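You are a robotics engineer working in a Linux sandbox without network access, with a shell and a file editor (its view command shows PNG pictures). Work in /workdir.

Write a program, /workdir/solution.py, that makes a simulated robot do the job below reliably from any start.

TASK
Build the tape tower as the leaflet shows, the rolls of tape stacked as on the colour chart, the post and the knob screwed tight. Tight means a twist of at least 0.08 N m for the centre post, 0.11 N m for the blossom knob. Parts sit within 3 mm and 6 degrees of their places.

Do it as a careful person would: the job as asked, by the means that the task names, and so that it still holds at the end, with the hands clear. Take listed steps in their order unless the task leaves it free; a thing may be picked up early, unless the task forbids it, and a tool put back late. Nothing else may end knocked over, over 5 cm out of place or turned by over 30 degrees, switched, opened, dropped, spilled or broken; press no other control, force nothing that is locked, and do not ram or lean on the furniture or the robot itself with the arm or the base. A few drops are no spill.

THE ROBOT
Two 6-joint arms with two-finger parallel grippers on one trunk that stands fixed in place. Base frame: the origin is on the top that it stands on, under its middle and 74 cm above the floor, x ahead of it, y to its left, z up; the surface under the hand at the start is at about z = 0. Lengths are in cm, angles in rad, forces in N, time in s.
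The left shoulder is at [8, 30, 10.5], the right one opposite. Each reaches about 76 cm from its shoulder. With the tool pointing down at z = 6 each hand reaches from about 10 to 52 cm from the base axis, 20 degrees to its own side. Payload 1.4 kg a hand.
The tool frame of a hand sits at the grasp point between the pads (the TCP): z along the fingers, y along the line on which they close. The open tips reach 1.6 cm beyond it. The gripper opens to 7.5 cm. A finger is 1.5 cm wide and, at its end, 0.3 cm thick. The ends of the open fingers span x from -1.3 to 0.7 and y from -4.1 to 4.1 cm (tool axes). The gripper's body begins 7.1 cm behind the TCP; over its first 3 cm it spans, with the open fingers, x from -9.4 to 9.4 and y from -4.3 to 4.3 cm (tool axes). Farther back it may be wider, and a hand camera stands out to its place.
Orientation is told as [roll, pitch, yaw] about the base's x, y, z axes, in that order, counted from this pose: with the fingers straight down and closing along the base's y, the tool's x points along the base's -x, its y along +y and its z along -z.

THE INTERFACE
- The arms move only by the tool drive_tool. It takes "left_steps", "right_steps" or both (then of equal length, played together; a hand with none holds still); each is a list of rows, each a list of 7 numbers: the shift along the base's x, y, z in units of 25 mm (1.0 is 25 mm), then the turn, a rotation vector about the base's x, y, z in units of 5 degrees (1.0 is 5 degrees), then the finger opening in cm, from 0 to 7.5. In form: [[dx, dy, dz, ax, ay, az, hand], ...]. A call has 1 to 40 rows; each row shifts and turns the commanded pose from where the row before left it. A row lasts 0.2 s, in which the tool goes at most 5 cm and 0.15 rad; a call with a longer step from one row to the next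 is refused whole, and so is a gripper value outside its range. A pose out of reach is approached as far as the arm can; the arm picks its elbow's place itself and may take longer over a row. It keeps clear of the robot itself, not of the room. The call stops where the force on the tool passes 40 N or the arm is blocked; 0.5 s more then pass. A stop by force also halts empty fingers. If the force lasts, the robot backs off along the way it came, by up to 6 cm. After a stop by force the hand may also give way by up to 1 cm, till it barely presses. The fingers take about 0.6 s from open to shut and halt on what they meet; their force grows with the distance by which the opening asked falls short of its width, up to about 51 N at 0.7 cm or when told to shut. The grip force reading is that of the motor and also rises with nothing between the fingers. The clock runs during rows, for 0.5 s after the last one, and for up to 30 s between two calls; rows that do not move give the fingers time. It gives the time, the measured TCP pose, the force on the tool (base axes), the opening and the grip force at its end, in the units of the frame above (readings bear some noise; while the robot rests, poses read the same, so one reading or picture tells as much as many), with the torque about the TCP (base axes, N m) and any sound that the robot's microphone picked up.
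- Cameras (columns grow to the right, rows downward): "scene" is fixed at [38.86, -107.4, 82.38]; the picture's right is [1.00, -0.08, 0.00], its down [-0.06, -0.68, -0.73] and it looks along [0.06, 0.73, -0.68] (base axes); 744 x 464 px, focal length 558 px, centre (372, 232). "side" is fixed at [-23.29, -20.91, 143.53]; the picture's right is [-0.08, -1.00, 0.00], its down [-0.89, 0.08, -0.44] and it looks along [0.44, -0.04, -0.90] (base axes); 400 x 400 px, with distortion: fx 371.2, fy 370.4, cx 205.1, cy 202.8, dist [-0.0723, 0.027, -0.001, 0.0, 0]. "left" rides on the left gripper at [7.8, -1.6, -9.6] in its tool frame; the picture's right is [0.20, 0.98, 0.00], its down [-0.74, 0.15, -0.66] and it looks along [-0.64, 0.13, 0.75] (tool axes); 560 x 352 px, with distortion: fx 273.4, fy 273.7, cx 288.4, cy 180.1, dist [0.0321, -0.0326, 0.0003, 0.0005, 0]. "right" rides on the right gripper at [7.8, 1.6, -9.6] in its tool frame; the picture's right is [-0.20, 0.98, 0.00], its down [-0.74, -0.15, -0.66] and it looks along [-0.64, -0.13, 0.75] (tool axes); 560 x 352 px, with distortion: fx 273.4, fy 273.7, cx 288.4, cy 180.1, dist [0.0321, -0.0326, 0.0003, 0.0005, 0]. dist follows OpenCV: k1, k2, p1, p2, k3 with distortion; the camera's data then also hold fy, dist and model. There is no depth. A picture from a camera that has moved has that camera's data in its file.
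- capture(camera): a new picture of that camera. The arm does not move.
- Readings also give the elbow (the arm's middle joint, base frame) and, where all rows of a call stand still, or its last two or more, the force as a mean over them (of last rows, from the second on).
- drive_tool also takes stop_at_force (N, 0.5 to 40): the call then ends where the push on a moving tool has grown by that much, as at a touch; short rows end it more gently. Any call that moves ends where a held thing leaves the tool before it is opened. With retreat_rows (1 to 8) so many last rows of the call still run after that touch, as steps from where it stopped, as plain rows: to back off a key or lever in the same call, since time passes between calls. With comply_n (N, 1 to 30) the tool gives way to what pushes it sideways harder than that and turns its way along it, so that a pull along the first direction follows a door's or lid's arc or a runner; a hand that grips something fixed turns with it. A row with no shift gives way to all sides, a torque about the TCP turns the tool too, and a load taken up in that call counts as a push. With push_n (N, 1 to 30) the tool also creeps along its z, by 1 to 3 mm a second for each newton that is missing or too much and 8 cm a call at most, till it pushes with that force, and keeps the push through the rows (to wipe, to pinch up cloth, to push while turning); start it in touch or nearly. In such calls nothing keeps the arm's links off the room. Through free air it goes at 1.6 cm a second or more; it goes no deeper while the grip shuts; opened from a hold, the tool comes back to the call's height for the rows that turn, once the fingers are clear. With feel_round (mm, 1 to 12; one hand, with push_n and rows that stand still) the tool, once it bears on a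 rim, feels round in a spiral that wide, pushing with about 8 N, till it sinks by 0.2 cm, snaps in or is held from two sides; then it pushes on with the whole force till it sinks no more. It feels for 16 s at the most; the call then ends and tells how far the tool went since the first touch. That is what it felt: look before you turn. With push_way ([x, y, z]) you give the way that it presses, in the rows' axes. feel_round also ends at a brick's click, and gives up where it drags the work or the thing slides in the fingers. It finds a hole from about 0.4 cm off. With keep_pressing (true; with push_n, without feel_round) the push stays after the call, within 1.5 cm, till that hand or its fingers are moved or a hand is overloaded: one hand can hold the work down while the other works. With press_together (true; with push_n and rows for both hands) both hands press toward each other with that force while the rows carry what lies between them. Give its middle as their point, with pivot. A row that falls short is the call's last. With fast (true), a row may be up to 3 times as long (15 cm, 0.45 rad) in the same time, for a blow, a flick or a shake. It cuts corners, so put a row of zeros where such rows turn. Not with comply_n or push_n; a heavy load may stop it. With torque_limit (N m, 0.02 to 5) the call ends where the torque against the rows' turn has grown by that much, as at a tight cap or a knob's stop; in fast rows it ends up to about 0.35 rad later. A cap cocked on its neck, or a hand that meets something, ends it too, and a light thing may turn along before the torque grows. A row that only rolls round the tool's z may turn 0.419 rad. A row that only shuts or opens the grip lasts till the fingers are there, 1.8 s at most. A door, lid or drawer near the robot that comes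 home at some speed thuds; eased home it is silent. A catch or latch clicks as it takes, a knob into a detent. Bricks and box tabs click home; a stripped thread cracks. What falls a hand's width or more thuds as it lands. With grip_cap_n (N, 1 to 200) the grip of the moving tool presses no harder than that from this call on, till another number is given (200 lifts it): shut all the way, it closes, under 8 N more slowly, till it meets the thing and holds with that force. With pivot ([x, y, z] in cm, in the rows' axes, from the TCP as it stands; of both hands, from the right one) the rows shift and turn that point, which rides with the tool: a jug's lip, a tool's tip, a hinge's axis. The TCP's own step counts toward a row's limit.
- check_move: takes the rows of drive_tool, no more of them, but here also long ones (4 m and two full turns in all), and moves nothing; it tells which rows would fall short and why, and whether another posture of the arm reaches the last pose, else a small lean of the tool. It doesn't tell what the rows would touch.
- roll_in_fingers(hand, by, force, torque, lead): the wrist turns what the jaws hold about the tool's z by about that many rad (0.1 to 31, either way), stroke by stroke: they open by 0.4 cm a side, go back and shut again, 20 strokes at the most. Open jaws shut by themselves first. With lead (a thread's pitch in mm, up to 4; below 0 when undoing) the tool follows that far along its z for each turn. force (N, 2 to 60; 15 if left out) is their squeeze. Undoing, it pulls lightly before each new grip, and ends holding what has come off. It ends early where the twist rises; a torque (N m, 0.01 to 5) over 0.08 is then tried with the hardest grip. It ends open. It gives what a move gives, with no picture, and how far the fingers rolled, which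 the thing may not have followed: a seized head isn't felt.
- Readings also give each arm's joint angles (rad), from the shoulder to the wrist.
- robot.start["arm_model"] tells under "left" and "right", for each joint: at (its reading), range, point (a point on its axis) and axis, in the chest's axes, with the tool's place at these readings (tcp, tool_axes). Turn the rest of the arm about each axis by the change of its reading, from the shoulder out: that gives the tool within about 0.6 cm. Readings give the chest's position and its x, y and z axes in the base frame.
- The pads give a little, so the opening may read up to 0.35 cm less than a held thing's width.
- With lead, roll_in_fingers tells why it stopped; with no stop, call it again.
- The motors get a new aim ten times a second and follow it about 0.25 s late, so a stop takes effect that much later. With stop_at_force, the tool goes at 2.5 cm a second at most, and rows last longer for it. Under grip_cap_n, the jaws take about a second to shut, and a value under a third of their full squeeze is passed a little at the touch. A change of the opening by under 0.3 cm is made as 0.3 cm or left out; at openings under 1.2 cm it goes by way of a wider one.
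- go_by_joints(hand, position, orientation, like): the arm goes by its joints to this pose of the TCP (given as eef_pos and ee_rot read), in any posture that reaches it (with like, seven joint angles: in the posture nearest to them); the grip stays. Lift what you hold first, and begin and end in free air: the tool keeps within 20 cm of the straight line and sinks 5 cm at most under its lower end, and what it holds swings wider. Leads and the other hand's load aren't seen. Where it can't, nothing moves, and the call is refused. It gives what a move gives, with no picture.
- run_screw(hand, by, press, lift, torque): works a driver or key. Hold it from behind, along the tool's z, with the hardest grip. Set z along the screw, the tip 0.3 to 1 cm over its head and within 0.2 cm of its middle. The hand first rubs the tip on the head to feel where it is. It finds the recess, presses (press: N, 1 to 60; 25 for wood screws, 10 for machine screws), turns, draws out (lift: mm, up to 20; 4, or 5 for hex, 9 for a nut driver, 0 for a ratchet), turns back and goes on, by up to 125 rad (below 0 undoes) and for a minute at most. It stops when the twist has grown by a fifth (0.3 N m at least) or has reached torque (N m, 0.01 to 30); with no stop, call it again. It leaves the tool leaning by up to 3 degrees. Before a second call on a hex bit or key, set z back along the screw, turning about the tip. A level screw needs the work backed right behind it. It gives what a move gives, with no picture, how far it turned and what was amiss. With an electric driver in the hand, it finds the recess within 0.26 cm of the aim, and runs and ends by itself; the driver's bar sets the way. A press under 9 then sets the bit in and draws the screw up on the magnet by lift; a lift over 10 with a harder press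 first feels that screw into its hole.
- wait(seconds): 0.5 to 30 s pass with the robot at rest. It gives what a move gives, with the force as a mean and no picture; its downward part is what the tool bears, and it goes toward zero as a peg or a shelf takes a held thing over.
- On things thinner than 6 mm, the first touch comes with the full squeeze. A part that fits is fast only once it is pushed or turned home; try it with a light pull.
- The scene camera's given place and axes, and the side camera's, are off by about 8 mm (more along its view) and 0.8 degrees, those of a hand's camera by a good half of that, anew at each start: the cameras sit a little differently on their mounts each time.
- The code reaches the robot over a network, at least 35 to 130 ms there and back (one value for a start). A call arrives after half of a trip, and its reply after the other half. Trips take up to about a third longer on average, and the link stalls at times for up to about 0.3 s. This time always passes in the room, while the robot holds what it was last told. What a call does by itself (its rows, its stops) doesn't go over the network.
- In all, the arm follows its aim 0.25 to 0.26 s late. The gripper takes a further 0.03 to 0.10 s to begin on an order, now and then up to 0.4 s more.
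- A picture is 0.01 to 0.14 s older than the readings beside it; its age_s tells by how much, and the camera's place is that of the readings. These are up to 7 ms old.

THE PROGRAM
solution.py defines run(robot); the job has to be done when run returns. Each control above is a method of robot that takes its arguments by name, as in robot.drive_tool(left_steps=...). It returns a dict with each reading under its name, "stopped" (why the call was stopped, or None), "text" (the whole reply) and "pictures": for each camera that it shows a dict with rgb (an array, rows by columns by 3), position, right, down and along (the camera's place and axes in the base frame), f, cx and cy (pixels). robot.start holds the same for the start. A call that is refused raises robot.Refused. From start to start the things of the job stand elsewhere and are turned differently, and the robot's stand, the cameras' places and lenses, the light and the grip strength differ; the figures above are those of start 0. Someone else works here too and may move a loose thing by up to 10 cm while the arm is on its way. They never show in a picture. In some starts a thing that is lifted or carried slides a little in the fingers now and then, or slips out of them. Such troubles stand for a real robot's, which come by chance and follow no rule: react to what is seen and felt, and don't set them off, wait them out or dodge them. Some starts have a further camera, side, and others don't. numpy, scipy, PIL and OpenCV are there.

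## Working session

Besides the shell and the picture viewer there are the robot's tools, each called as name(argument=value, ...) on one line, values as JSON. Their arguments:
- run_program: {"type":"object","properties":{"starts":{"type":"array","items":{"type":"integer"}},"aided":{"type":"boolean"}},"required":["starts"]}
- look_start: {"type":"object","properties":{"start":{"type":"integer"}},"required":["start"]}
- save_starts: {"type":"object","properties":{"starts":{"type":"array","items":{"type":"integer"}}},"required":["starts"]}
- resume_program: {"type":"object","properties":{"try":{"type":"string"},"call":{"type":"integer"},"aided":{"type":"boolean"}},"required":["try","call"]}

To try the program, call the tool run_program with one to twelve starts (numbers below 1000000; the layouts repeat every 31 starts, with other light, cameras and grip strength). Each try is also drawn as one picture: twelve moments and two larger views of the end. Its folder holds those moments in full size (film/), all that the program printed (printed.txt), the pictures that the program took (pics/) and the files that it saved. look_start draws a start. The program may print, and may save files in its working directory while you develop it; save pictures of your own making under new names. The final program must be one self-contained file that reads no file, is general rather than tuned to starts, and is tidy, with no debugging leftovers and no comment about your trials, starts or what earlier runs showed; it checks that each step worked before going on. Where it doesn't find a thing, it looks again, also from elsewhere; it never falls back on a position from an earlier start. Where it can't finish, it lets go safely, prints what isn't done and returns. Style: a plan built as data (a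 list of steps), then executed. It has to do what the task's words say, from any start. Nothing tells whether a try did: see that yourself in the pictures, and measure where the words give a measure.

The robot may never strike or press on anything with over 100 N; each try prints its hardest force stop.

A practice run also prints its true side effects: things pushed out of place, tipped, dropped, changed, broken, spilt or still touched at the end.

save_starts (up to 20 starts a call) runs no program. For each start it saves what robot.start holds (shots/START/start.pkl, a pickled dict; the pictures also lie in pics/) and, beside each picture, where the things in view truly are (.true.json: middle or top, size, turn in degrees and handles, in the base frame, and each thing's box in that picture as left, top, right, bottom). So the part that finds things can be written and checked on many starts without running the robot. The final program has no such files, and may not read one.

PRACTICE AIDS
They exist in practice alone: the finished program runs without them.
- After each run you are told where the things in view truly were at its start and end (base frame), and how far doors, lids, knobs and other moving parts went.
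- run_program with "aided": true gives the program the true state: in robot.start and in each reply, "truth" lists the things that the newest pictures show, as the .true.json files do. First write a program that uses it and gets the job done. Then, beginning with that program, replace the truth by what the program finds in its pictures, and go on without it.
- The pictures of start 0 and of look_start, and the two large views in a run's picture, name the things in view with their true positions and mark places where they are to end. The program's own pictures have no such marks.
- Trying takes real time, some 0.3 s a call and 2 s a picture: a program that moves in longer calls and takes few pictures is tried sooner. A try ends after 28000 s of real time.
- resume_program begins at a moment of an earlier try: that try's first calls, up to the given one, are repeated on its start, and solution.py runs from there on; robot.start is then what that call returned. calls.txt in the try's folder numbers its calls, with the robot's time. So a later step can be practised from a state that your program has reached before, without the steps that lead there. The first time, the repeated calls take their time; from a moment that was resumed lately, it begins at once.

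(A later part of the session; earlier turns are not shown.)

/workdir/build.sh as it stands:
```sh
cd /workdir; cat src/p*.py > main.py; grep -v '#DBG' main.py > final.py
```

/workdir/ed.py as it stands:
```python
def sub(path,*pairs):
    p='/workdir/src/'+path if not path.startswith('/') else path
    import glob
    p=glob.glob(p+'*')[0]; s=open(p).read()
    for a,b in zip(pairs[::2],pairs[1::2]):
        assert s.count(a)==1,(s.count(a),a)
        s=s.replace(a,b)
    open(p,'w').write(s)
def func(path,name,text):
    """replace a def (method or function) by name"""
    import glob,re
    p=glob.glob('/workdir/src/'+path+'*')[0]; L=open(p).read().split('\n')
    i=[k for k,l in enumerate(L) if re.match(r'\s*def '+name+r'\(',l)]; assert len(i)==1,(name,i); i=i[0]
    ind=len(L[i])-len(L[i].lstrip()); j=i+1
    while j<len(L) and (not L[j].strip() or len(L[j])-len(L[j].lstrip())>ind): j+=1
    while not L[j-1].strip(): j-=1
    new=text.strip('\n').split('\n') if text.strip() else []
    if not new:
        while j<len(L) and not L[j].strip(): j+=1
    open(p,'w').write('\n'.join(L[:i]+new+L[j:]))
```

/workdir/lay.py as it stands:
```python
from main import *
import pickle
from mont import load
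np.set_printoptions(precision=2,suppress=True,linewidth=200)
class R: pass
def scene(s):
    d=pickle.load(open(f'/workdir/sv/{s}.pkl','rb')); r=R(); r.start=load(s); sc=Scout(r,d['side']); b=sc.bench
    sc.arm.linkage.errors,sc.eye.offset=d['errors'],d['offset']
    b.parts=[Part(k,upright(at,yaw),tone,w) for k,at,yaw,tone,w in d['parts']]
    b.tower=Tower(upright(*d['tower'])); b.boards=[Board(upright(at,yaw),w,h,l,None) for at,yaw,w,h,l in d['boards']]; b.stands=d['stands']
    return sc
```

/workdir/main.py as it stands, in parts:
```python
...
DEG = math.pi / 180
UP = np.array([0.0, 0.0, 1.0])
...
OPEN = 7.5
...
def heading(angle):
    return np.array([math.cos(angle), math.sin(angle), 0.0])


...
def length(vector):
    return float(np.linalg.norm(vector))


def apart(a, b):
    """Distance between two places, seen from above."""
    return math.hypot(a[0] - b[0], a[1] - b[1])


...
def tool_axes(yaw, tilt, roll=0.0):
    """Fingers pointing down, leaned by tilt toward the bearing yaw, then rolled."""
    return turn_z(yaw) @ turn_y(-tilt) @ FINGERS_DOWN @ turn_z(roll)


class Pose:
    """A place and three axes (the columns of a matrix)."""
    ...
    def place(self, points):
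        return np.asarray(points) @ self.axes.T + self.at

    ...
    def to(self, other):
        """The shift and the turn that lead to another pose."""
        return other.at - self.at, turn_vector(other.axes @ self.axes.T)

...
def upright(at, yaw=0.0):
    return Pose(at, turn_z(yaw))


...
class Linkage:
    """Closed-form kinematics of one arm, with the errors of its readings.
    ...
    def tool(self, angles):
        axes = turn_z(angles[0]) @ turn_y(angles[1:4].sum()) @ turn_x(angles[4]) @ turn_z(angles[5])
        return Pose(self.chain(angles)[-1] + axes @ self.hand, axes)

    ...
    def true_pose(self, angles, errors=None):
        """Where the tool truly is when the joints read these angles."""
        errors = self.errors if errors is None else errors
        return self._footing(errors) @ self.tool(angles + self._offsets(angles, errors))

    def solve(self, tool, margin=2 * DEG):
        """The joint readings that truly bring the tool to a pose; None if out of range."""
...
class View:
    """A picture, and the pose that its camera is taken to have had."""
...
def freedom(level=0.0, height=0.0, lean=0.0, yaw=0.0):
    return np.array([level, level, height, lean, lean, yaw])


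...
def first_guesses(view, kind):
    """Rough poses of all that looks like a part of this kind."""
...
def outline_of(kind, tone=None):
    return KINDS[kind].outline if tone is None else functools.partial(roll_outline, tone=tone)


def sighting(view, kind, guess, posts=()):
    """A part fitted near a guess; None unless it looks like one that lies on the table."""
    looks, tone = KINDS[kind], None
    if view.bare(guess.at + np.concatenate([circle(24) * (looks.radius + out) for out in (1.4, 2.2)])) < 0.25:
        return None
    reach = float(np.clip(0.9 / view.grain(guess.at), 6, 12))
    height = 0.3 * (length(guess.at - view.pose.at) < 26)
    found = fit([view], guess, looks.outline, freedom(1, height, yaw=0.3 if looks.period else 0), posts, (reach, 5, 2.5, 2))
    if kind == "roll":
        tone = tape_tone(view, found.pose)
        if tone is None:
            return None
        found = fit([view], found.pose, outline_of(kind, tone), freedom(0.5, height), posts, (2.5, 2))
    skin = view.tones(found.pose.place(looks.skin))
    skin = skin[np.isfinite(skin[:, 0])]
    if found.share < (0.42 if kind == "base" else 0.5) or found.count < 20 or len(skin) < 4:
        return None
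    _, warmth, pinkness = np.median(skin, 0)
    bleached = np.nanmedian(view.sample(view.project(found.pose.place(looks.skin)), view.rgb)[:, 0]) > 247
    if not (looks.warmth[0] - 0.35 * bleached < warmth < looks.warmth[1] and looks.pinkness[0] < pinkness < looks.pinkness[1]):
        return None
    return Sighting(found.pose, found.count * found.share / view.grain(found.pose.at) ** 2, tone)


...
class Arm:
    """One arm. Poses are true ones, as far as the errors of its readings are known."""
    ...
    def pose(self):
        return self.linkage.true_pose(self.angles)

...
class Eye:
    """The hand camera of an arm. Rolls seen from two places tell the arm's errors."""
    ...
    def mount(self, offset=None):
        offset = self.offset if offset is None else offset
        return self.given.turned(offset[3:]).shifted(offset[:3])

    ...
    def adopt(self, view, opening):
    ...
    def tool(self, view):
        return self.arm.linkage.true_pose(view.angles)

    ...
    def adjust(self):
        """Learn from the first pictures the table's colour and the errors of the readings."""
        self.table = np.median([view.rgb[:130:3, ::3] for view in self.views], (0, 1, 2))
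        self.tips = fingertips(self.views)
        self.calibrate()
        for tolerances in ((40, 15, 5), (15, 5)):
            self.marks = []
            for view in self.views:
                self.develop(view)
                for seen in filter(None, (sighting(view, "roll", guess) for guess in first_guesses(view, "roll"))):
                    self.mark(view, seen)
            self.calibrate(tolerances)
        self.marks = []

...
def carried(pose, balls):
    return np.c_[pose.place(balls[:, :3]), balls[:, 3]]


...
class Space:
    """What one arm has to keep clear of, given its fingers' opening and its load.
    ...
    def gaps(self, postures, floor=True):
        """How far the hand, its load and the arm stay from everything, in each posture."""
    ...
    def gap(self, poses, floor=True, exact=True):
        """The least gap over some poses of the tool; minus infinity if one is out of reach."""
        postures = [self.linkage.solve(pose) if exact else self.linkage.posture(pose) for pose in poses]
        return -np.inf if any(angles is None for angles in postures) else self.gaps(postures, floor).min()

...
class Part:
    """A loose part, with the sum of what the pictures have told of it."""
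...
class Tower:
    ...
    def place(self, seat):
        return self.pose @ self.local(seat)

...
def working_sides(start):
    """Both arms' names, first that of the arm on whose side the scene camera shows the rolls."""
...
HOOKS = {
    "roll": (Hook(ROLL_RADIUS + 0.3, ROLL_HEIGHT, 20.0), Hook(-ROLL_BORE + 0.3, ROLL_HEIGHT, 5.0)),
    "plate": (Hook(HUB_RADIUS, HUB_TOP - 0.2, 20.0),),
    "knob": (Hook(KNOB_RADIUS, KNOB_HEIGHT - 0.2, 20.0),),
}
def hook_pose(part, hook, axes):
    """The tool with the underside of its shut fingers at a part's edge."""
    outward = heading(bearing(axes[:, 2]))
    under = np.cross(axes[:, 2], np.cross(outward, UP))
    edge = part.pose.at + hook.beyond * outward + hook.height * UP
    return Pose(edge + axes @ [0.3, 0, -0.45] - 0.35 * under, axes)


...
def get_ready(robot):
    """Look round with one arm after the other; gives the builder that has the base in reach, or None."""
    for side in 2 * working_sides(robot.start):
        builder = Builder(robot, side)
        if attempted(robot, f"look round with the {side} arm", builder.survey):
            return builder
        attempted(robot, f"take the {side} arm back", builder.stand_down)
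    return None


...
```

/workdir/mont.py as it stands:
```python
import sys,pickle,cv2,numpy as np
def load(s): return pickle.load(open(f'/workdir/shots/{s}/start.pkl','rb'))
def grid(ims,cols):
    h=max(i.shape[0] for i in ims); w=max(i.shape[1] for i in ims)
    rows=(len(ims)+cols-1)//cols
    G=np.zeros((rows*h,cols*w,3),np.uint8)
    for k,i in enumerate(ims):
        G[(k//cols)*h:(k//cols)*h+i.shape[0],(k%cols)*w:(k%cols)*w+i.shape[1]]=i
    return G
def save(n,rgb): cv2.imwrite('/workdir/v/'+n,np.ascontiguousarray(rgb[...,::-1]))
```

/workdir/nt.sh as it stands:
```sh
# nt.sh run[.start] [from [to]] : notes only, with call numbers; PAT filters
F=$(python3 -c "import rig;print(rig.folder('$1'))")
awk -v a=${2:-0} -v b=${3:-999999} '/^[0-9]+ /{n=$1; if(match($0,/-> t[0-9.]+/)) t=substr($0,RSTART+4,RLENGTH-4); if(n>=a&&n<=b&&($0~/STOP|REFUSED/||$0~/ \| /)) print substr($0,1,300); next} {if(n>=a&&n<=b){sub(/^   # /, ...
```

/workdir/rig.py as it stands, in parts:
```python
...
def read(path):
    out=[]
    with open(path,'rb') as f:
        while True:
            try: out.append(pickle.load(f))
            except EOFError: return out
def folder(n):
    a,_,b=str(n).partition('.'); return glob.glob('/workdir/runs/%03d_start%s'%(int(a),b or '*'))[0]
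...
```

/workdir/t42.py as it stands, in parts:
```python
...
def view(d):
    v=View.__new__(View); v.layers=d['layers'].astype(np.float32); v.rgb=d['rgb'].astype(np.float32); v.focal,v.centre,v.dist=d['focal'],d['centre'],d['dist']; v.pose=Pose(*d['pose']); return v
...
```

View /workdir/v/a.png

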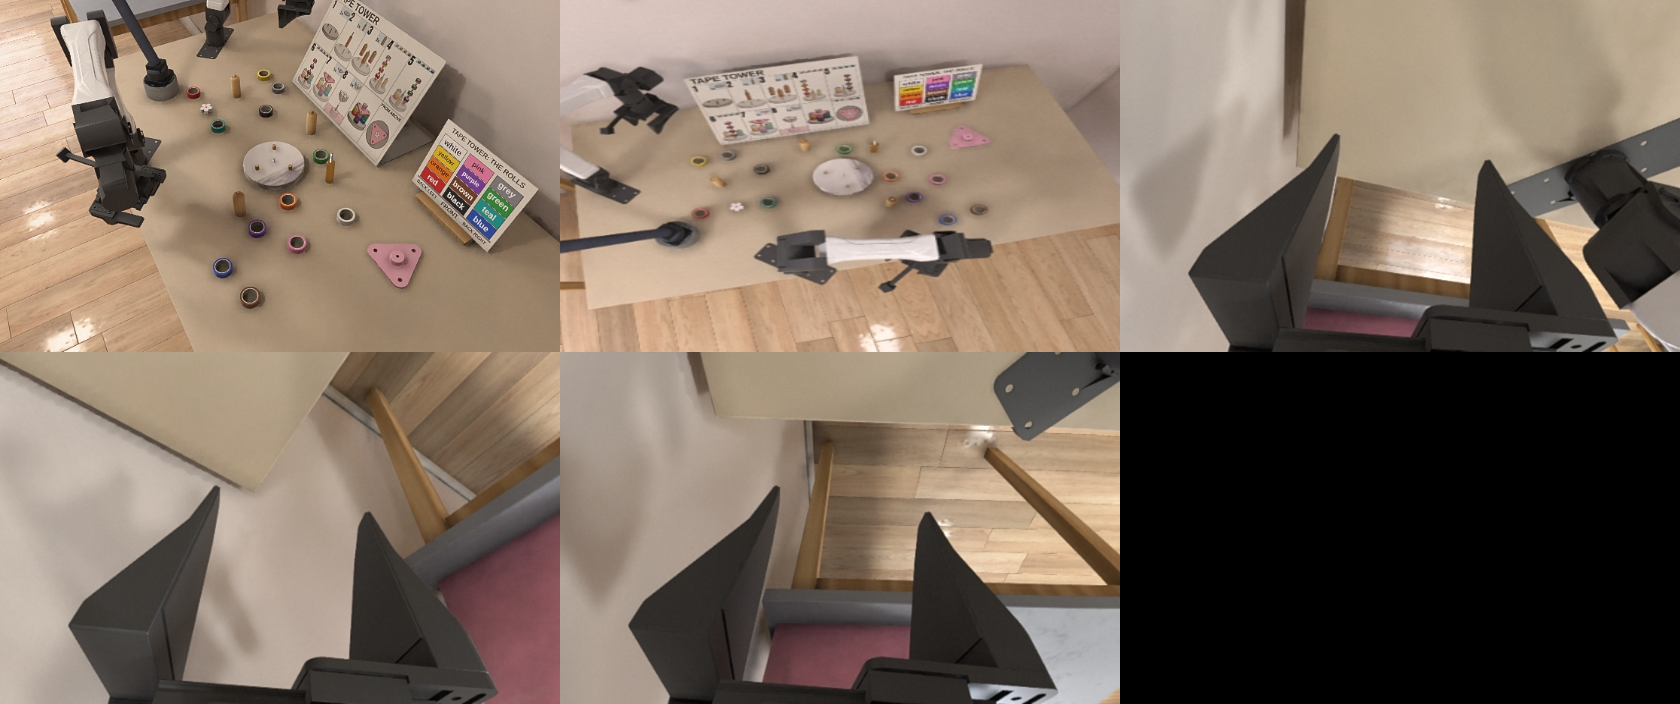

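```bash
cd /workdir; grep -l "leant" runs/*/trace.txt | tr '\n' ' '; grep -h -o "the [a-z ]* leant on[^|]*" runs/0[34]*/trace.txt | sort | uniq -c | sort -rn | head
```

```text
runs/041_start60/trace.txt       1 the left forearm leant on something, up to 17 N 
```

```bash
cd /workdir; export OMP_NUM_THREADS=1 OPENBLAS_NUM_THREADS=1; grep -c "left the tool" runs/*/trace.txt | grep -v ":0" | tr '\n' ' '; ls -d runs/0[234]*_start* | wc -l; cat > /tmp/e.py <<'E'
from ed import *
sub('p2','''def sighting(view, kind, guess, posts=()):
    """A part fitted near a guess; None unless it looks like one that lies on the table."""
''','''def sighting(view, kind, guess, posts=(), slack=0.0):
    """A part fitted near a guess; None unless it looks like one that lies on the table.

    slack is the angle by which the camera's pose may still be off.
    """
''','''    height = 0.3 * (length(guess.at - view.pose.at) < 26)
''','''    height = 0.3 * (length(guess.at - view.pose.at) < 26) + 12 * slack
''','freedom(1, height, yaw=0.3 if looks.period else 0), posts, (reach','freedom(1, height, slack, 0.3 if looks.period else 0), posts, (reach',
'outline_of(kind, tone), freedom(0.5, height), posts','outline_of(kind, tone), freedom(0.5, height, slack), posts')
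sub('p3','''        for tolerances in ((40, 15, 5), (15, 5)):
''','''        for slack, tolerances in ((7 * DEG, (70, 35, 15, 5)), (2 * DEG, (15, 5)), (0.0, (15, 5))):
''','''(sighting(view, "roll", guess) for guess in first_guesses(view, "roll"))):
                    self.mark''','''(sighting(view, "roll", guess, (), slack) for guess in first_guesses(view, "roll"))):
                    self.mark''')
sub('p9','''    """Look round with one arm after the other; gives the builder that has the base in reach, or None."""
    for side in 2 * working_sides(robot.start):
''','''    """Look round with the likelier arm, at last with the other; gives the builder that has the base in reach, or None."""
    likelier, other = working_sides(robot.start)
    for side in (likelier, likelier, likelier, other):
''')
E
PYTHONPATH=/workdir:$PYTHONPATH python3 /tmp/e.py; sh build.sh; cat > t55.py <<'E'
# bootstrap calibration on recorded tours, also from wrong first guesses
import rig,sys,glob; from main import *
np.set_printoptions(precision=1,suppress=True,linewidth=200)
class R: pass
def tour(run):
    t=rig.read(rig.folder(run)+'/tape.pkl'); r=R(); r.start=t[0][2]; pics=[]
    for k in range(1,len(t)):
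        if t[k][0]=='capture': pics.append(t[k][2]['pictures'])
        elif t[k][0]!='drive_tool': break
    side=list(pics[0])[0]; return r,side,[r.start['pictures'][side]]+[p[side] for p in pics if side in p][:13]
rng=np.random.default_rng(1)
for run in sys.argv[2:]:
    r,side,pics=tour(run); out=[]
    for k in range(int(sys.argv[1])):
        arm=Arm(r,side); E=Eye(arm)
        for p in pics: E.adopt(View(p),OPEN)
        if k:
            arm.linkage.errors=ref+rng.normal(size=11)*Linkage.ERROR_SPREAD*1.3; cal=E.calibrate
            def once(*a):
                E.calibrate=cal
                for v in E.views: v.pose=E.tool(v)@E.mount()
            E.calibrate=once
        E.adjust()
        if not k: ref=arm.linkage.errors.copy(); poses=[v.pose for v in E.views]; out.append(ref/Linkage.ERROR_SPREAD)
        n=sum(bool(sighting(v,'roll',g)) for v in E.views for g in first_guesses(v,'roll'))
        out.append('%d/%.1f'%(n,max(length(v.pose.to(p)[1]) for v,p in zip(E.views,poses))/DEG))
    print(run,*out,flush=True)
E
(python3 t55.py 4 41.60 41.43 41.53 41.54 41.56 > /tmp/o1 2>&1 & python3 t55.py 4 41.58 41.59 41.61 40.50 40.51 > /tmp/o2 2>&1; wait; cat /tmp/o1 /tmp/o2)
```

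```text
runs/034_start27/trace.txt:4 runs/041_start61/trace.txt:2 101
41.60 [ 0.1  0.2  2.1 -0.5  0.   0.7  0.2  0.6 -0.3 -0.1 -0.9] 49/0.0 49/0.1 50/0.0 50/0.0
41.43 [-0.  -0.3 -1.2 -0.8 -0.8  0.8  0.1  0.3  0.1 -0.3 -0.4] 48/0.0 48/0.1 48/0.1 48/0.0
41.53 [ 0.4 -0.1 -0.2 -0.6 -0.1  0.8  0.2  0.6 -0.  -0.9 -0.7] 46/0.0 46/0.0 46/0.0 46/0.0
41.54 [-0.2  0.  -0.8 -0.3 -0.2  0.6  0.1 -0.1  0.1 -0.3 -0.3] 36/0.0 35/0.2 37/0.0 36/0.1
41.56 [ 0.   0.3 -0.1 -0.6  0.4  0.9  0.2  0.3 -0.2 -0.6 -0.4] 42/0.0 44/0.1 42/0.1 42/0.1
41.58 [-0.1  0.2 -0.4 -0.2 -0.3  1.   0.2  0.1  0.1 -0.5 -0.6] 45/0.0 44/0.0 45/0.0 44/0.0
41.59 [-0.1  0.1  0.  -0.4  1.2  0.9  0.6  0.9 -0.1 -0.3 -0.5] 54/0.0 54/0.0 54/0.0 55/0.0
41.61 [ 0.1 -0.1 -0.1 -0.4  0.4  0.8  0.2  0.4 -0.  -0.5 -0.6] 41/0.0 41/0.0 41/0.1 41/0.0
40.50 [ 0.5  0.2  0.3 -0.3  0.7  0.3  0.4  0.5 -0.  -0.5 -0. ] 44/0.0 44/0.0 43/0.0 43/0.0
40.51 [ 0.1  0.   0.1 -1.1 -0.7  0.6  0.5  0.7 -0.2 -0.4 -0.2] 52/0.0 52/0.1 52/0.0 52/0.0
```

```bash
cd /workdir; export OMP_NUM_THREADS=1 OPENBLAS_NUM_THREADS=1; cat > t56.py <<'E'
from lay import *
import json,glob
sc=scene(9); b=sc.bench; L=sc.arm.linkage; L.errors[:]=0; L.errors[5]=.75*.5*DEG; L.errors[7]=.2*DEG
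print('foot',L.foot,'shoulder',L.shoulder,'links',L.links,'hand',L.hand,'\nlimits',(L.limits/DEG).round().T)
for s in (9,18):
    c=scene(s); print(s,sorted([(round(apart(p.pose.at,c.foot),1),p.kind,p.pose.at[:2].round(1).tolist()) for p in c.bench.parts])[-4:],[(x.pose.at[:2].round(),round(x.pose.yaw/DEG)) for x in c.bench.boards])
sp=Space(sc.eye,[(99,99,1,0,1)],[],opening=4.5)
for z in (6.2,5.0):
  for roll in (0,-15,15,-30,30,-45,45):
    best=(0,)
    for tilt in range(45,91,2):
        A=tool_axes(0.3,tilt*DEG,roll*DEG)
        for r in np.arange(80,max(best[0],68),-.2):
            t=Pose(L.foot+r*heading(.3)+z*UP-1.0*A[:,2]+A[:,0]*.3,A)
            if L.solve(t,.5*DEG) is not None:
                if sp.gap([t]) >0.3 if L.solve(t) is not None else sp.gaps([L.solve(t,.5*DEG)])[0]>.3: best=(round(r,1),tilt,(L.solve(t,.5*DEG)/DEG).round().tolist())
                break
    print(z,roll,best)
E
python3 t56.py; grep -h -o "wooden spindle middle \[7[^]]*\]" runs/*_start{9,40}/*.txt 2>/dev/null | sort | uniq -c | head
```

```text
foot [ 6.01 30.    0.  ] shoulder (2.000099997500125, np.float64(10.51)) links [26.398503745477697, 25.230622267395628, 7.400999810159866] hand [ 4.4  -0.   16.63] 
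limits [[-173.  -88.  -12.  -74.  -88. -118.]
 [ 148.  118.  161.  102.   88.  118.]]
9 [(52.5, 'spindle', [56.3, 14.7]), (56.9, 'roll', [55.3, 58.5]), (66.4, 'roll', [72.0, 37.8]), (74.5, 'spindle', [80.2, 36.9])] [(array([63., 13.]), -46), (array([ 41., -15.]), -50), (array([75.,  1.]), -46)]
18 [(57.2, 'spindle', [63.1, 27.0]), (60.9, 'roll', [61.9, 54.1]), (64.9, 'spindle', [70.7, 35.6]), (75.5, 'roll', [81.4, 35.1])] [(array([65., 15.]), -42), (array([ 34., -19.]), -31), (array([77.,  3.]), -42)]
6.2 0 (np.float64(74.0), 67, [17.0, 74.0, 11.0, 28.0, 0.0, 0.0])
6.2 -15 (np.float64(75.4), 71, [18.0, 79.0, 5.0, 25.0, 1.0, -15.0])
6.2 15 (np.float64(74.2), 67, [16.0, 76.0, 7.0, 29.0, -1.0, 15.0])
6.2 -30 (np.float64(76.4), 75, [19.0, 79.0, 9.0, 17.0, 2.0, -29.0])
6.2 30 (np.float64(75.0), 69, [15.0, 77.0, 6.0, 27.0, -2.0, 29.0])
6.2 -45 (np.float64(77.8), 83, [20.0, 82.0, 11.0, 3.0, 3.0, -45.0])
6.2 45 (np.float64(76.2), 73, [14.0, 79.0, 8.0, 19.0, -3.0, 44.0])
5.0 0 (np.float64(73.0), 63, [17.0, 74.0, 10.0, 32.0, 0.0, 0.0])
5.0 -15 (np.float64(73.8), 65, [18.0, 76.0, 7.0, 31.0, 1.0, -15.0])
5.0 15 (np.float64(73.2), 63, [16.0, 76.0, 6.0, 34.0, -1.0, 15.0])
5.0 -30 (np.float64(75.6), 71, [19.0, 78.0, 9.0, 21.0, 2.0, -29.0])
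5.0 30 (np.float64(73.4), 63, [15.0, 76.0, 7.0, 33.0, -2.0, 29.0])
5.0 -45 (np.float64(77.0), 77, [20.0, 81.0, 10.0, 11.0, 3.0, -44.0])
5.0 45 (np.float64(74.8), 67, [14.0, 77.0, 10.0, 25.0, -3.0, 44.0])
```

save_starts(starts=[9,40,71,102,133,164,18,49,80,111,142,173])

```text
shots/9: start.pkl, pics/000_scene.true.json, pics/000_right.true.json, pics/000_left.true.json, pics/000_side.true.json
shots/40: start.pkl, pics/000_scene.true.json, pics/000_right.true.json, pics/000_left.true.json, pics/000_side.true.json
shots/71: start.pkl, pics/000_scene.true.json, pics/000_right.true.json, pics/000_left.true.json, pics/000_side.true.json
shots/102: start.pkl, pics/000_scene.true.json, pics/000_right.true.json, pics/000_left.true.json, pics/000_side.true.json
shots/133: start.pkl, pics/000_scene.true.json, pics/000_right.true.json, pics/000_left.true.json, pics/000_side.true.json
shots/164: start.pkl, pics/000_scene.true.json, pics/000_right.true.json, pics/000_left.true.json, pics/000_side.true.json
shots/18: start.pkl, pics/000_scene.true.json, pics/000_right.true.json, pics/000_left.true.json, pics/000_side.true.json
shots/49: start.pkl, pics/000_scene.true.json, pics/000_right.true.json, pics/000_left.true.json, pics/000_side.true.json
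shots/80: start.pkl, pics/000_scene.true.json, pics/000_right.true.json, pics/000_left.true.json, pics/000_side.true.json
shots/111: start.pkl, pics/000_scene.true.json, pics/000_right.true.json, pics/000_left.true.json, pics/000_side.true.json
shots/142: start.pkl, pics/000_scene.true.json, pics/000_right.true.json, pics/000_left.true.json, pics/000_side.true.json
shots/173: start.pkl, pics/000_scene.true.json, pics/000_right.true.json, pics/000_left.true.json, pics/000_side.true.json
```

```bash
cd /workdir; export OMP_NUM_THREADS=1 OPENBLAS_NUM_THREADS=1; cat > /tmp/q.py <<'E'
import json,glob,math,numpy as np
from mont import load,save,grid
for s in (9,40,71,102,133,164,18,49,80,111,142,173):
    T={}
    for f in glob.glob(f'shots/{s}/pics/*.true.json'):
        d=json.load(open(f)); d=d if isinstance(d,list) else next(v for v in d.values() if isinstance(v,list))
        for t in d:
            m=t.get('middle') or t.get('top')
            if m: T[(t['name'],*np.round(m[:2],1).tolist())]=math.hypot(m[0]-6,m[1]-30)
    print(s,[(k,round(v,1)) for k,v in sorted(T.items(),key=lambda kv:-kv[1])[:2]])
import cv2
save('a.png',grid([cv2.resize(load(s)['pictures'][c]['rgb'],(744,464)) for s,c in ((9,'scene'),(40,'scene'),(18,'scene'),(49,'scene'))],2))
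E
PYTHONPATH=/workdir:$PYTHONPATH python3 /tmp/q.py
```

```text
9 []
40 []
71 []
102 []
133 []
164 []
18 []
49 []
80 []
111 []
142 []
173 []
```

```bash
cd /workdir; head -c 500 shots/40/pics/000_scene.true.json
```

```text
{"time_s": 0.0, "things": [{"name": "wooden spindle", "centre": [37.0, 34.9, 3.8], "size": [2.7, 2.7, 7.5], "yaw": 93.0, "tilt": 0, "foot_top_z": [0.0, 7.5], "box": [387, 244, 397, 269]}, {"name": "wooden spindle", "centre": [59.3, 14.7, 3.8], "size": [2.7, 2.7, 7.5], "yaw": -105.0, "tilt": 0, "foot_top_z": [0.0, 7.5], "box": [293, 216, 304, 240]}, {"name": "wooden spindle", "centre": [82.6, 37.1, 3.8], "size": [2.7, 2.7, 7.5], "yaw": -7.0, "tilt": 0, "foot_top_z": [0.0, 7.5], "box": [219, 276, 
```

View /workdir/v/a.png

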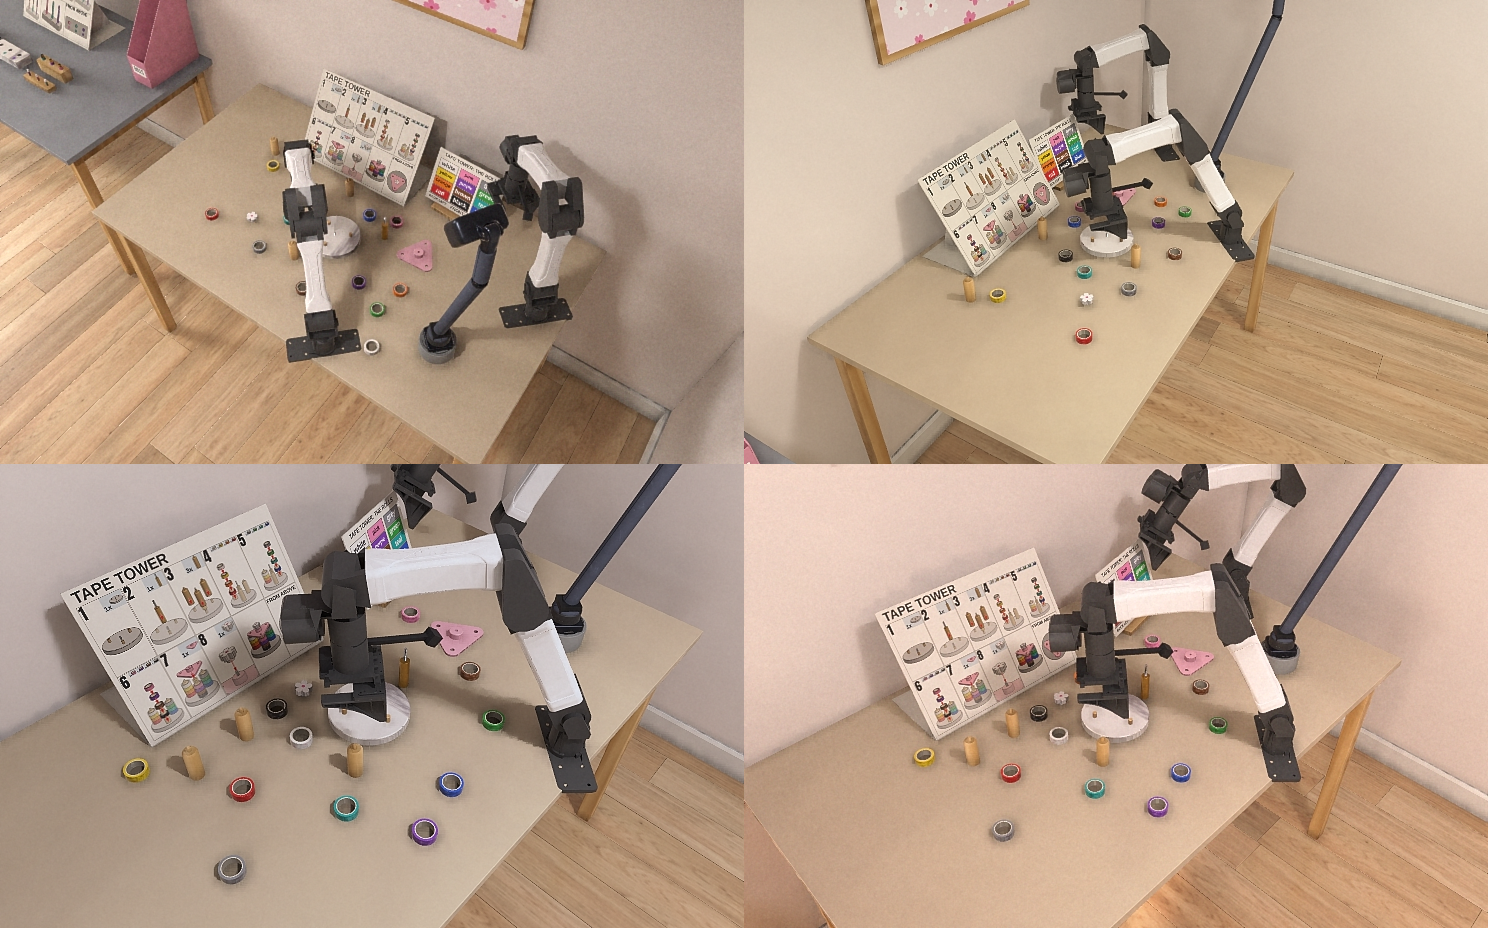

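```bash
cd /workdir; export OMP_NUM_THREADS=1 OPENBLAS_NUM_THREADS=1; sed -i "s/m=t.get('middle') or t.get('top')/m=t.get('centre')/; /^import cv2/,\$d" /tmp/q.py; PYTHONPATH=/workdir:$PYTHONPATH python3 /tmp/q.py; W=200 sh nt.sh 41.59 | grep -A3 -E "haul" | head -12;  W=200 sh nt.sh 41.59 | grep -E "drag" | head -14
```

```text
9 [(('wooden spindle', 82.6, 37.1), 76.9), (('yellow tape roll', 75.7, 38.4), 70.2)]
40 [(('wooden spindle', 82.6, 37.1), 76.9), (('yellow tape roll', 75.7, 38.4), 70.2)]
71 [(('wooden spindle', 82.6, 37.1), 76.9), (('yellow tape roll', 75.7, 38.4), 70.2)]
102 [(('wooden spindle', 82.6, 37.1), 76.9), (('yellow tape roll', 75.7, 38.4), 70.2)]
133 [(('wooden spindle', 82.6, 37.1), 76.9), (('yellow tape roll', 75.7, 38.4), 70.2)]
164 [(('wooden spindle', 82.6, 37.1), 76.9), (('yellow tape roll', 75.7, 38.4), 70.2)]
18 [(('yellow tape roll', 82.4, 35.0), 76.6), (('wooden spindle', 72.0, 35.5), 66.2)]
49 [(('yellow tape roll', 82.4, 35.0), 76.6), (('wooden spindle', 72.0, 35.5), 66.2)]
80 [(('yellow tape roll', 82.4, 35.0), 76.6), (('wooden spindle', 72.0, 35.5), 66.2)]
111 [(('yellow tape roll', 82.4, 35.0), 76.6), (('wooden spindle', 72.0, 35.5), 66.2)]
142 [(('yellow tape roll', 82.4, 35.0), 76.6), (('wooden spindle', 72.0, 35.5), 66.2)]
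173 [(('yellow tape roll', 82.4, 35.0), 76.6), (('wooden spindle', 72.0, 35.5), 66.2)]
461 haul roll [74.9 -38.04 0] [-10.31 1.2 0] [.81 -.09 -.57] [2.19 .05 2.04]
463 hover True [.19 .04 -.24]
466 drag [.22 .06 -.13] [-4.0, .5, .8]
467 drag [.05 .04 .08] [9.7, -3.1, -.8]
--
481 haul roll [68.49 -37.29 0] [-4.95 -.73 0] [.7 .1 -.71] [2.2 .63 2.07]
483 hover True [.12 .34 -.13]
486 drag [.28 .05 -.07] [7.2, -1.6, .6]
487 drag [.03 .17 .06] [6.8, -1.5, .3]
466 drag [.22 .06 -.13] [-4.0, .5, .8]
467 drag [.05 .04 .08] [9.7, -3.1, -.8]
468 drag [.12 .02 .2] [11.6, -1.4, -1.8]
469 drag [.04 .01 .25] [6.5, -.4, .3]
470 drag [.11 .07 .26] [7.3, -1.1, -1.1]
471 drag [-.11 .08 -.26] [3.6, -1.2, -1.0]
472 drag [-.08 -.02 -.22] [8.8, -1.4, -1.5]
473 drag [.01 .1 -.16] [6.4, -.8, -2.0]
474 drag [-.02 .05 -.03] [7.5, -1.7, -1.2]
475 drag [.03 -.19 .06] [3.6, -.3, .0]
476 drag [.06 . .19] [3.7, -1.5, .2]
486 drag [.28 .05 -.07] [7.2, -1.6, .6]
487 drag [.03 .17 .06] [6.8, -1.5, .3]
488 drag [.07 .16 .11] [3.8, -.9, .9]
```

```bash
cd /workdir; export OMP_NUM_THREADS=1 OPENBLAS_NUM_THREADS=1; cat > t57.py <<'E'
from lay import *
sc=scene(18); b=sc.bench; L=sc.arm.linkage; L.errors[:]=0; L.errors[5]=.75*.5*DEG; L.errors[7]=.2*DEG
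sp=Space(sc.eye,[(99,99,1,0,1)],[],opening=0.)
for roll in (-110,-100,-90,-80,-70,-60,60,80,90,100,110):
    out=[]
    for tilt in (60,63,66,69,72,75):
        A=tool_axes(0.07,tilt*DEG,roll*DEG); res='   -   '
        for r in np.arange(80,68,-.1):
            p=Part('roll',upright(L.foot+r*heading(.07))); t=hook_pose(p,HOOKS['roll'][1],A); a=L.solve(t)
            if a is not None:
                H=carried(L.true_pose(a),sp.hand); k=np.argmin(H[:,2]-H[:,3]); res='%.1f/%.1f%s'%(r,sp.gaps([a])[0],sp.hand[k,:3].round().astype(int).tolist()); break
        out.append(res)
    print(roll,*out)
print(t.place([0,0,1.6])-p.pose.at)
E
python3 t57.py
```

```text
-110 76.3/-0.5[-8, 3, -7] 76.9/-1.0[-8, 3, -7] 77.4/-1.5[-8, 3, -7] 77.8/-2.0[-8, 3, -7] 78.1/-2.5[-8, 3, -7] 78.4/-2.9[-8, 3, -7]
-100 75.9/0.5[-8, 3, -7] 76.5/0.1[-8, 3, -7] 77.1/-0.4[-8, 3, -7] 77.5/-0.8[-8, 3, -7] 77.9/-1.3[-8, 3, -7] 78.2/-1.8[-8, 3, -7]
-90 75.5/1.0[-1, 0, 2] 76.2/1.0[-1, 0, 2] 76.8/0.9[-8, 3, -7] 77.3/0.4[-8, 3, -7] 77.7/-0.0[-8, 3, -7] 78.1/-0.4[-8, 3, -7]
-80 75.1/0.9[1, 0, 2] 75.8/0.9[1, 0, 2] 76.5/0.9[0, 3, -7] 77.0/0.5[0, 3, -7] 77.5/0.1[0, 3, -7] 77.9/-0.4[0, 3, -7]
-70 74.7/0.8[1, 0, 2] 75.5/0.8[1, 0, 2] 76.2/0.8[1, 0, 2] 76.8/0.6[0, 3, -7] 77.3/0.2[0, 3, -7] 77.8/-0.2[0, 3, -7]
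-60 74.3/0.7[1, 0, 2] 75.1/0.7[1, 0, 2] 75.9/0.7[1, 0, 2] 76.6/0.8[1, 0, 2] 77.1/0.3[8, -2, -10] 77.6/-0.3[8, -2, -10]
60 74.3/0.0[8, -2, -10] 75.1/-0.6[8, -2, -10] 75.9/-1.2[8, -2, -10] 76.5/-1.8[8, -2, -10] 77.1/-2.4[8, -2, -10] 77.6/-3.0[8, -2, -10]
80 75.1/0.9[1, 0, 2] 75.8/0.9[1, 0, 2] 76.5/0.9[0, -3, -7] 77.0/0.5[0, -3, -7] 77.5/-0.0[8, -2, -10] 77.9/-0.6[8, -2, -10]
90 75.5/1.0[-1, 0, 2] 76.2/1.0[-1, 0, 2] 76.8/0.9[-8, -3, -7] 77.3/0.4[-8, -3, -7] 77.7/-0.0[-8, -3, -7] 78.1/-0.4[-8, -3, -7]
100 75.9/0.5[-8, -3, -7] 76.5/0.1[-8, -3, -7] 77.1/-0.4[-8, -3, -7] 77.5/-0.8[-8, -3, -7] 77.9/-1.3[-8, -3, -7] 78.2/-1.8[-8, -3, -7]
110 76.2/-0.5[-8, -3, -7] 76.9/-1.0[-8, -3, -7] 77.4/-1.5[-8, -3, -7] 77.8/-2.0[-8, -3, -7] 78.1/-2.5[-8, -3, -7] 78.4/-2.9[-8, -3, -7]
[0.01 0.28 1.64]
```

```bash
cd /workdir; cat xd.py; sed -n 1,200p rig.py
```

```text
import sys; sys.path.insert(0,'/workdir')
import main,rig,numpy as np,traceback,gc,json,importlib.util,os
np.set_printoptions(precision=2,suppress=True,linewidth=200)
def catch_up(r,run):
    """replay the tape with the code that made it, then hand the state to the present code"""
    spec=importlib.util.spec_from_file_location('old',rig.folder(run)+'/used.py'); old=importlib.util.module_from_spec(spec); sys.modules['old']=old; spec.loader.exec_module(old)
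    old.note=r.note; now={}; c0=old.carry_out
    def co(b,step): now.update(b=b,name=step.name); return c0(b,step)
    old.carry_out=co; robot,r.robot=r.robot,None
    try: old.run(r)
    except rig.End as e: assert 'over' in str(e),e
    r.robot=robot; r.n-=1; r.note('SWITCH')
    for o in gc.get_objects():
        c=type(o)
        if getattr(c,'__module__','')=='old' and not isinstance(o,tuple) and hasattr(main,c.__name__): o.__class__=getattr(main,c.__name__)
    b=now['b']
    if not hasattr(b.eye,'latest'): b.eye.latest=b.eye.views[-1]; b.eye.stop_learning()
    plan=main.make_plan(); k=[s.name for s in plan].index(now['name'])
    return b,plan[k:]
def run(robot):
    r=robot if isinstance(robot,rig.Tape) else rig.wrap(robot)
    main.note=r.note
    try:
        if r.robot and len(r.past)>1:
            b,plan=catch_up(r,json.load(open('/workdir/resume.json'))[0])
            if os.path.exists('/workdir/hook.py'):
                import hook; plan=hook.hook(b,plan,r)
            return main.execute(b,plan)
        return main.run(r)
    except Exception: r.note('CRASH',traceback.format_exc()); raise
"""dev harness: records calls, replays them for resume / offline debugging."""
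import pickle, json, os, glob, time, sys
import numpy as np
class End(BaseException): pass
class Refused(Exception): pass
def read(path):
    out=[]
    with open(path,'rb') as f:
        while True:
            try: out.append(pickle.load(f))
            except EOFError: return out
def folder(n):
    a,_,b=str(n).partition('.'); return glob.glob('/workdir/runs/%03d_start%s'%(int(a),b or '*'))[0]
def brief(k,side=None):
    o={}
    for a,b in k.items():
        if a.endswith('_steps'):
            r=np.array(b); o[a[0]]='n%d d%s r%s w%.1f'%(len(r),(r[:,:3].sum(0)*2.5).round(2).tolist(),(r[:,3:6].sum(0)*5).round(1).tolist(),r[-1,6])
        else: o[a]=np.round(b,2).tolist() if isinstance(b,(list,float)) else b
    return ' '.join(f'{a}={b}' for a,b in o.items())
class Tape:
    def __init__(s,robot=None,past=None,upto=None,record=True):
        s.robot=robot; s.n=0
        s.past=read(folder(past)+'/tape.pkl') if past is not None else [('start',{},dict(robot.start))]
        if upto is not None: s.past=s.past[:upto+1]
        s.start=s.past[0][2]; s.Refused=robot.Refused if robot else Refused
        s.out=open('tape.pkl','wb') if robot and record else None
        s.txt=open('trace.txt','w') if robot and record else None
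        s.put(s.past[0]); s.last=s.start
    def put(s,e):
        if s.out: pickle.dump(e,s.out); s.out.flush()
    def note(s,*a):
        t=' '.join(str(x) for x in a)
        if s.txt: s.txt.write('   # '+t+'\n'); s.txt.flush()
        elif not getattr(s,'quiet',0): print('   #',s.n,t)
    @property
    def live(s): return s.n+1>=len(s.past)
    def __getattr__(s,name):
        if name.startswith('_') or name in('quiet',): raise AttributeError(name)
        def call(**k):
            s.n+=1
            if s.n<len(s.past):
                e=s.past[s.n]
                if e[0]!=name: raise End(f'replay diverged at {s.n}: {e[0]} vs {name}')
                r=e[2]; k=e[1]
            elif s.robot is None: raise End('tape over')
            else:
                try: r=dict(getattr(s.robot,name)(**k))
                except s.Refused as x: r=str(x)
            s.put((name,k,r))
            if s.txt:
                line=f'{s.n} {name} {brief(k)}'
                if isinstance(r,str): line+=' REFUSED '+r
                elif 'time' in r:
                    h=k.get('hand') or ('left' if 'left_steps' in k else 'right' if 'right_steps' in k else getattr(s,'_h','right')); s._h=h
                    line+=f" -> t{r['time']} {r[h+'_eef_pos']} F{r[h+'_force']} T{r[h+'_torque']} w{r[h+'_width']}/{r[h+'_finger_force']}"
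                    extra=[l for l in r['text'].split('\n') if not l.startswith(('left_','right_','time:','chest','left joints','right joints','head pan'))]
                    if r['stopped']: line+=' STOP '+str(r['stopped'])[:200]
                    extra=[l for l in extra if not r['stopped'] or str(r['stopped'])[:40] not in l]
                    if extra: line+=' | '+' | '.join(extra)[:400]
                s.txt.write(line+'\n'); s.txt.flush()
            if isinstance(r,str): raise s.Refused(r)
            if 'time' in r: s.last=r
            return r
        return call
def wrap(robot):
    open('used.py','w').write(open('/workdir/main.py').read())
    if robot.start.get('time',1)>0 :
        n,c=json.load(open('/workdir/resume.json')); return Tape(robot,n,c)
    return Tape(robot)
def use(run):
    """load the version of main that made this run (unless NEW=1)"""
    import importlib.util
    if os.environ.get('NEW'): import main; return main
    spec=importlib.util.spec_from_file_location('main',folder(run)+'/used.py'); m=importlib.util.module_from_spec(spec); sys.modules['main']=m; spec.loader.exec_module(m); return m
```

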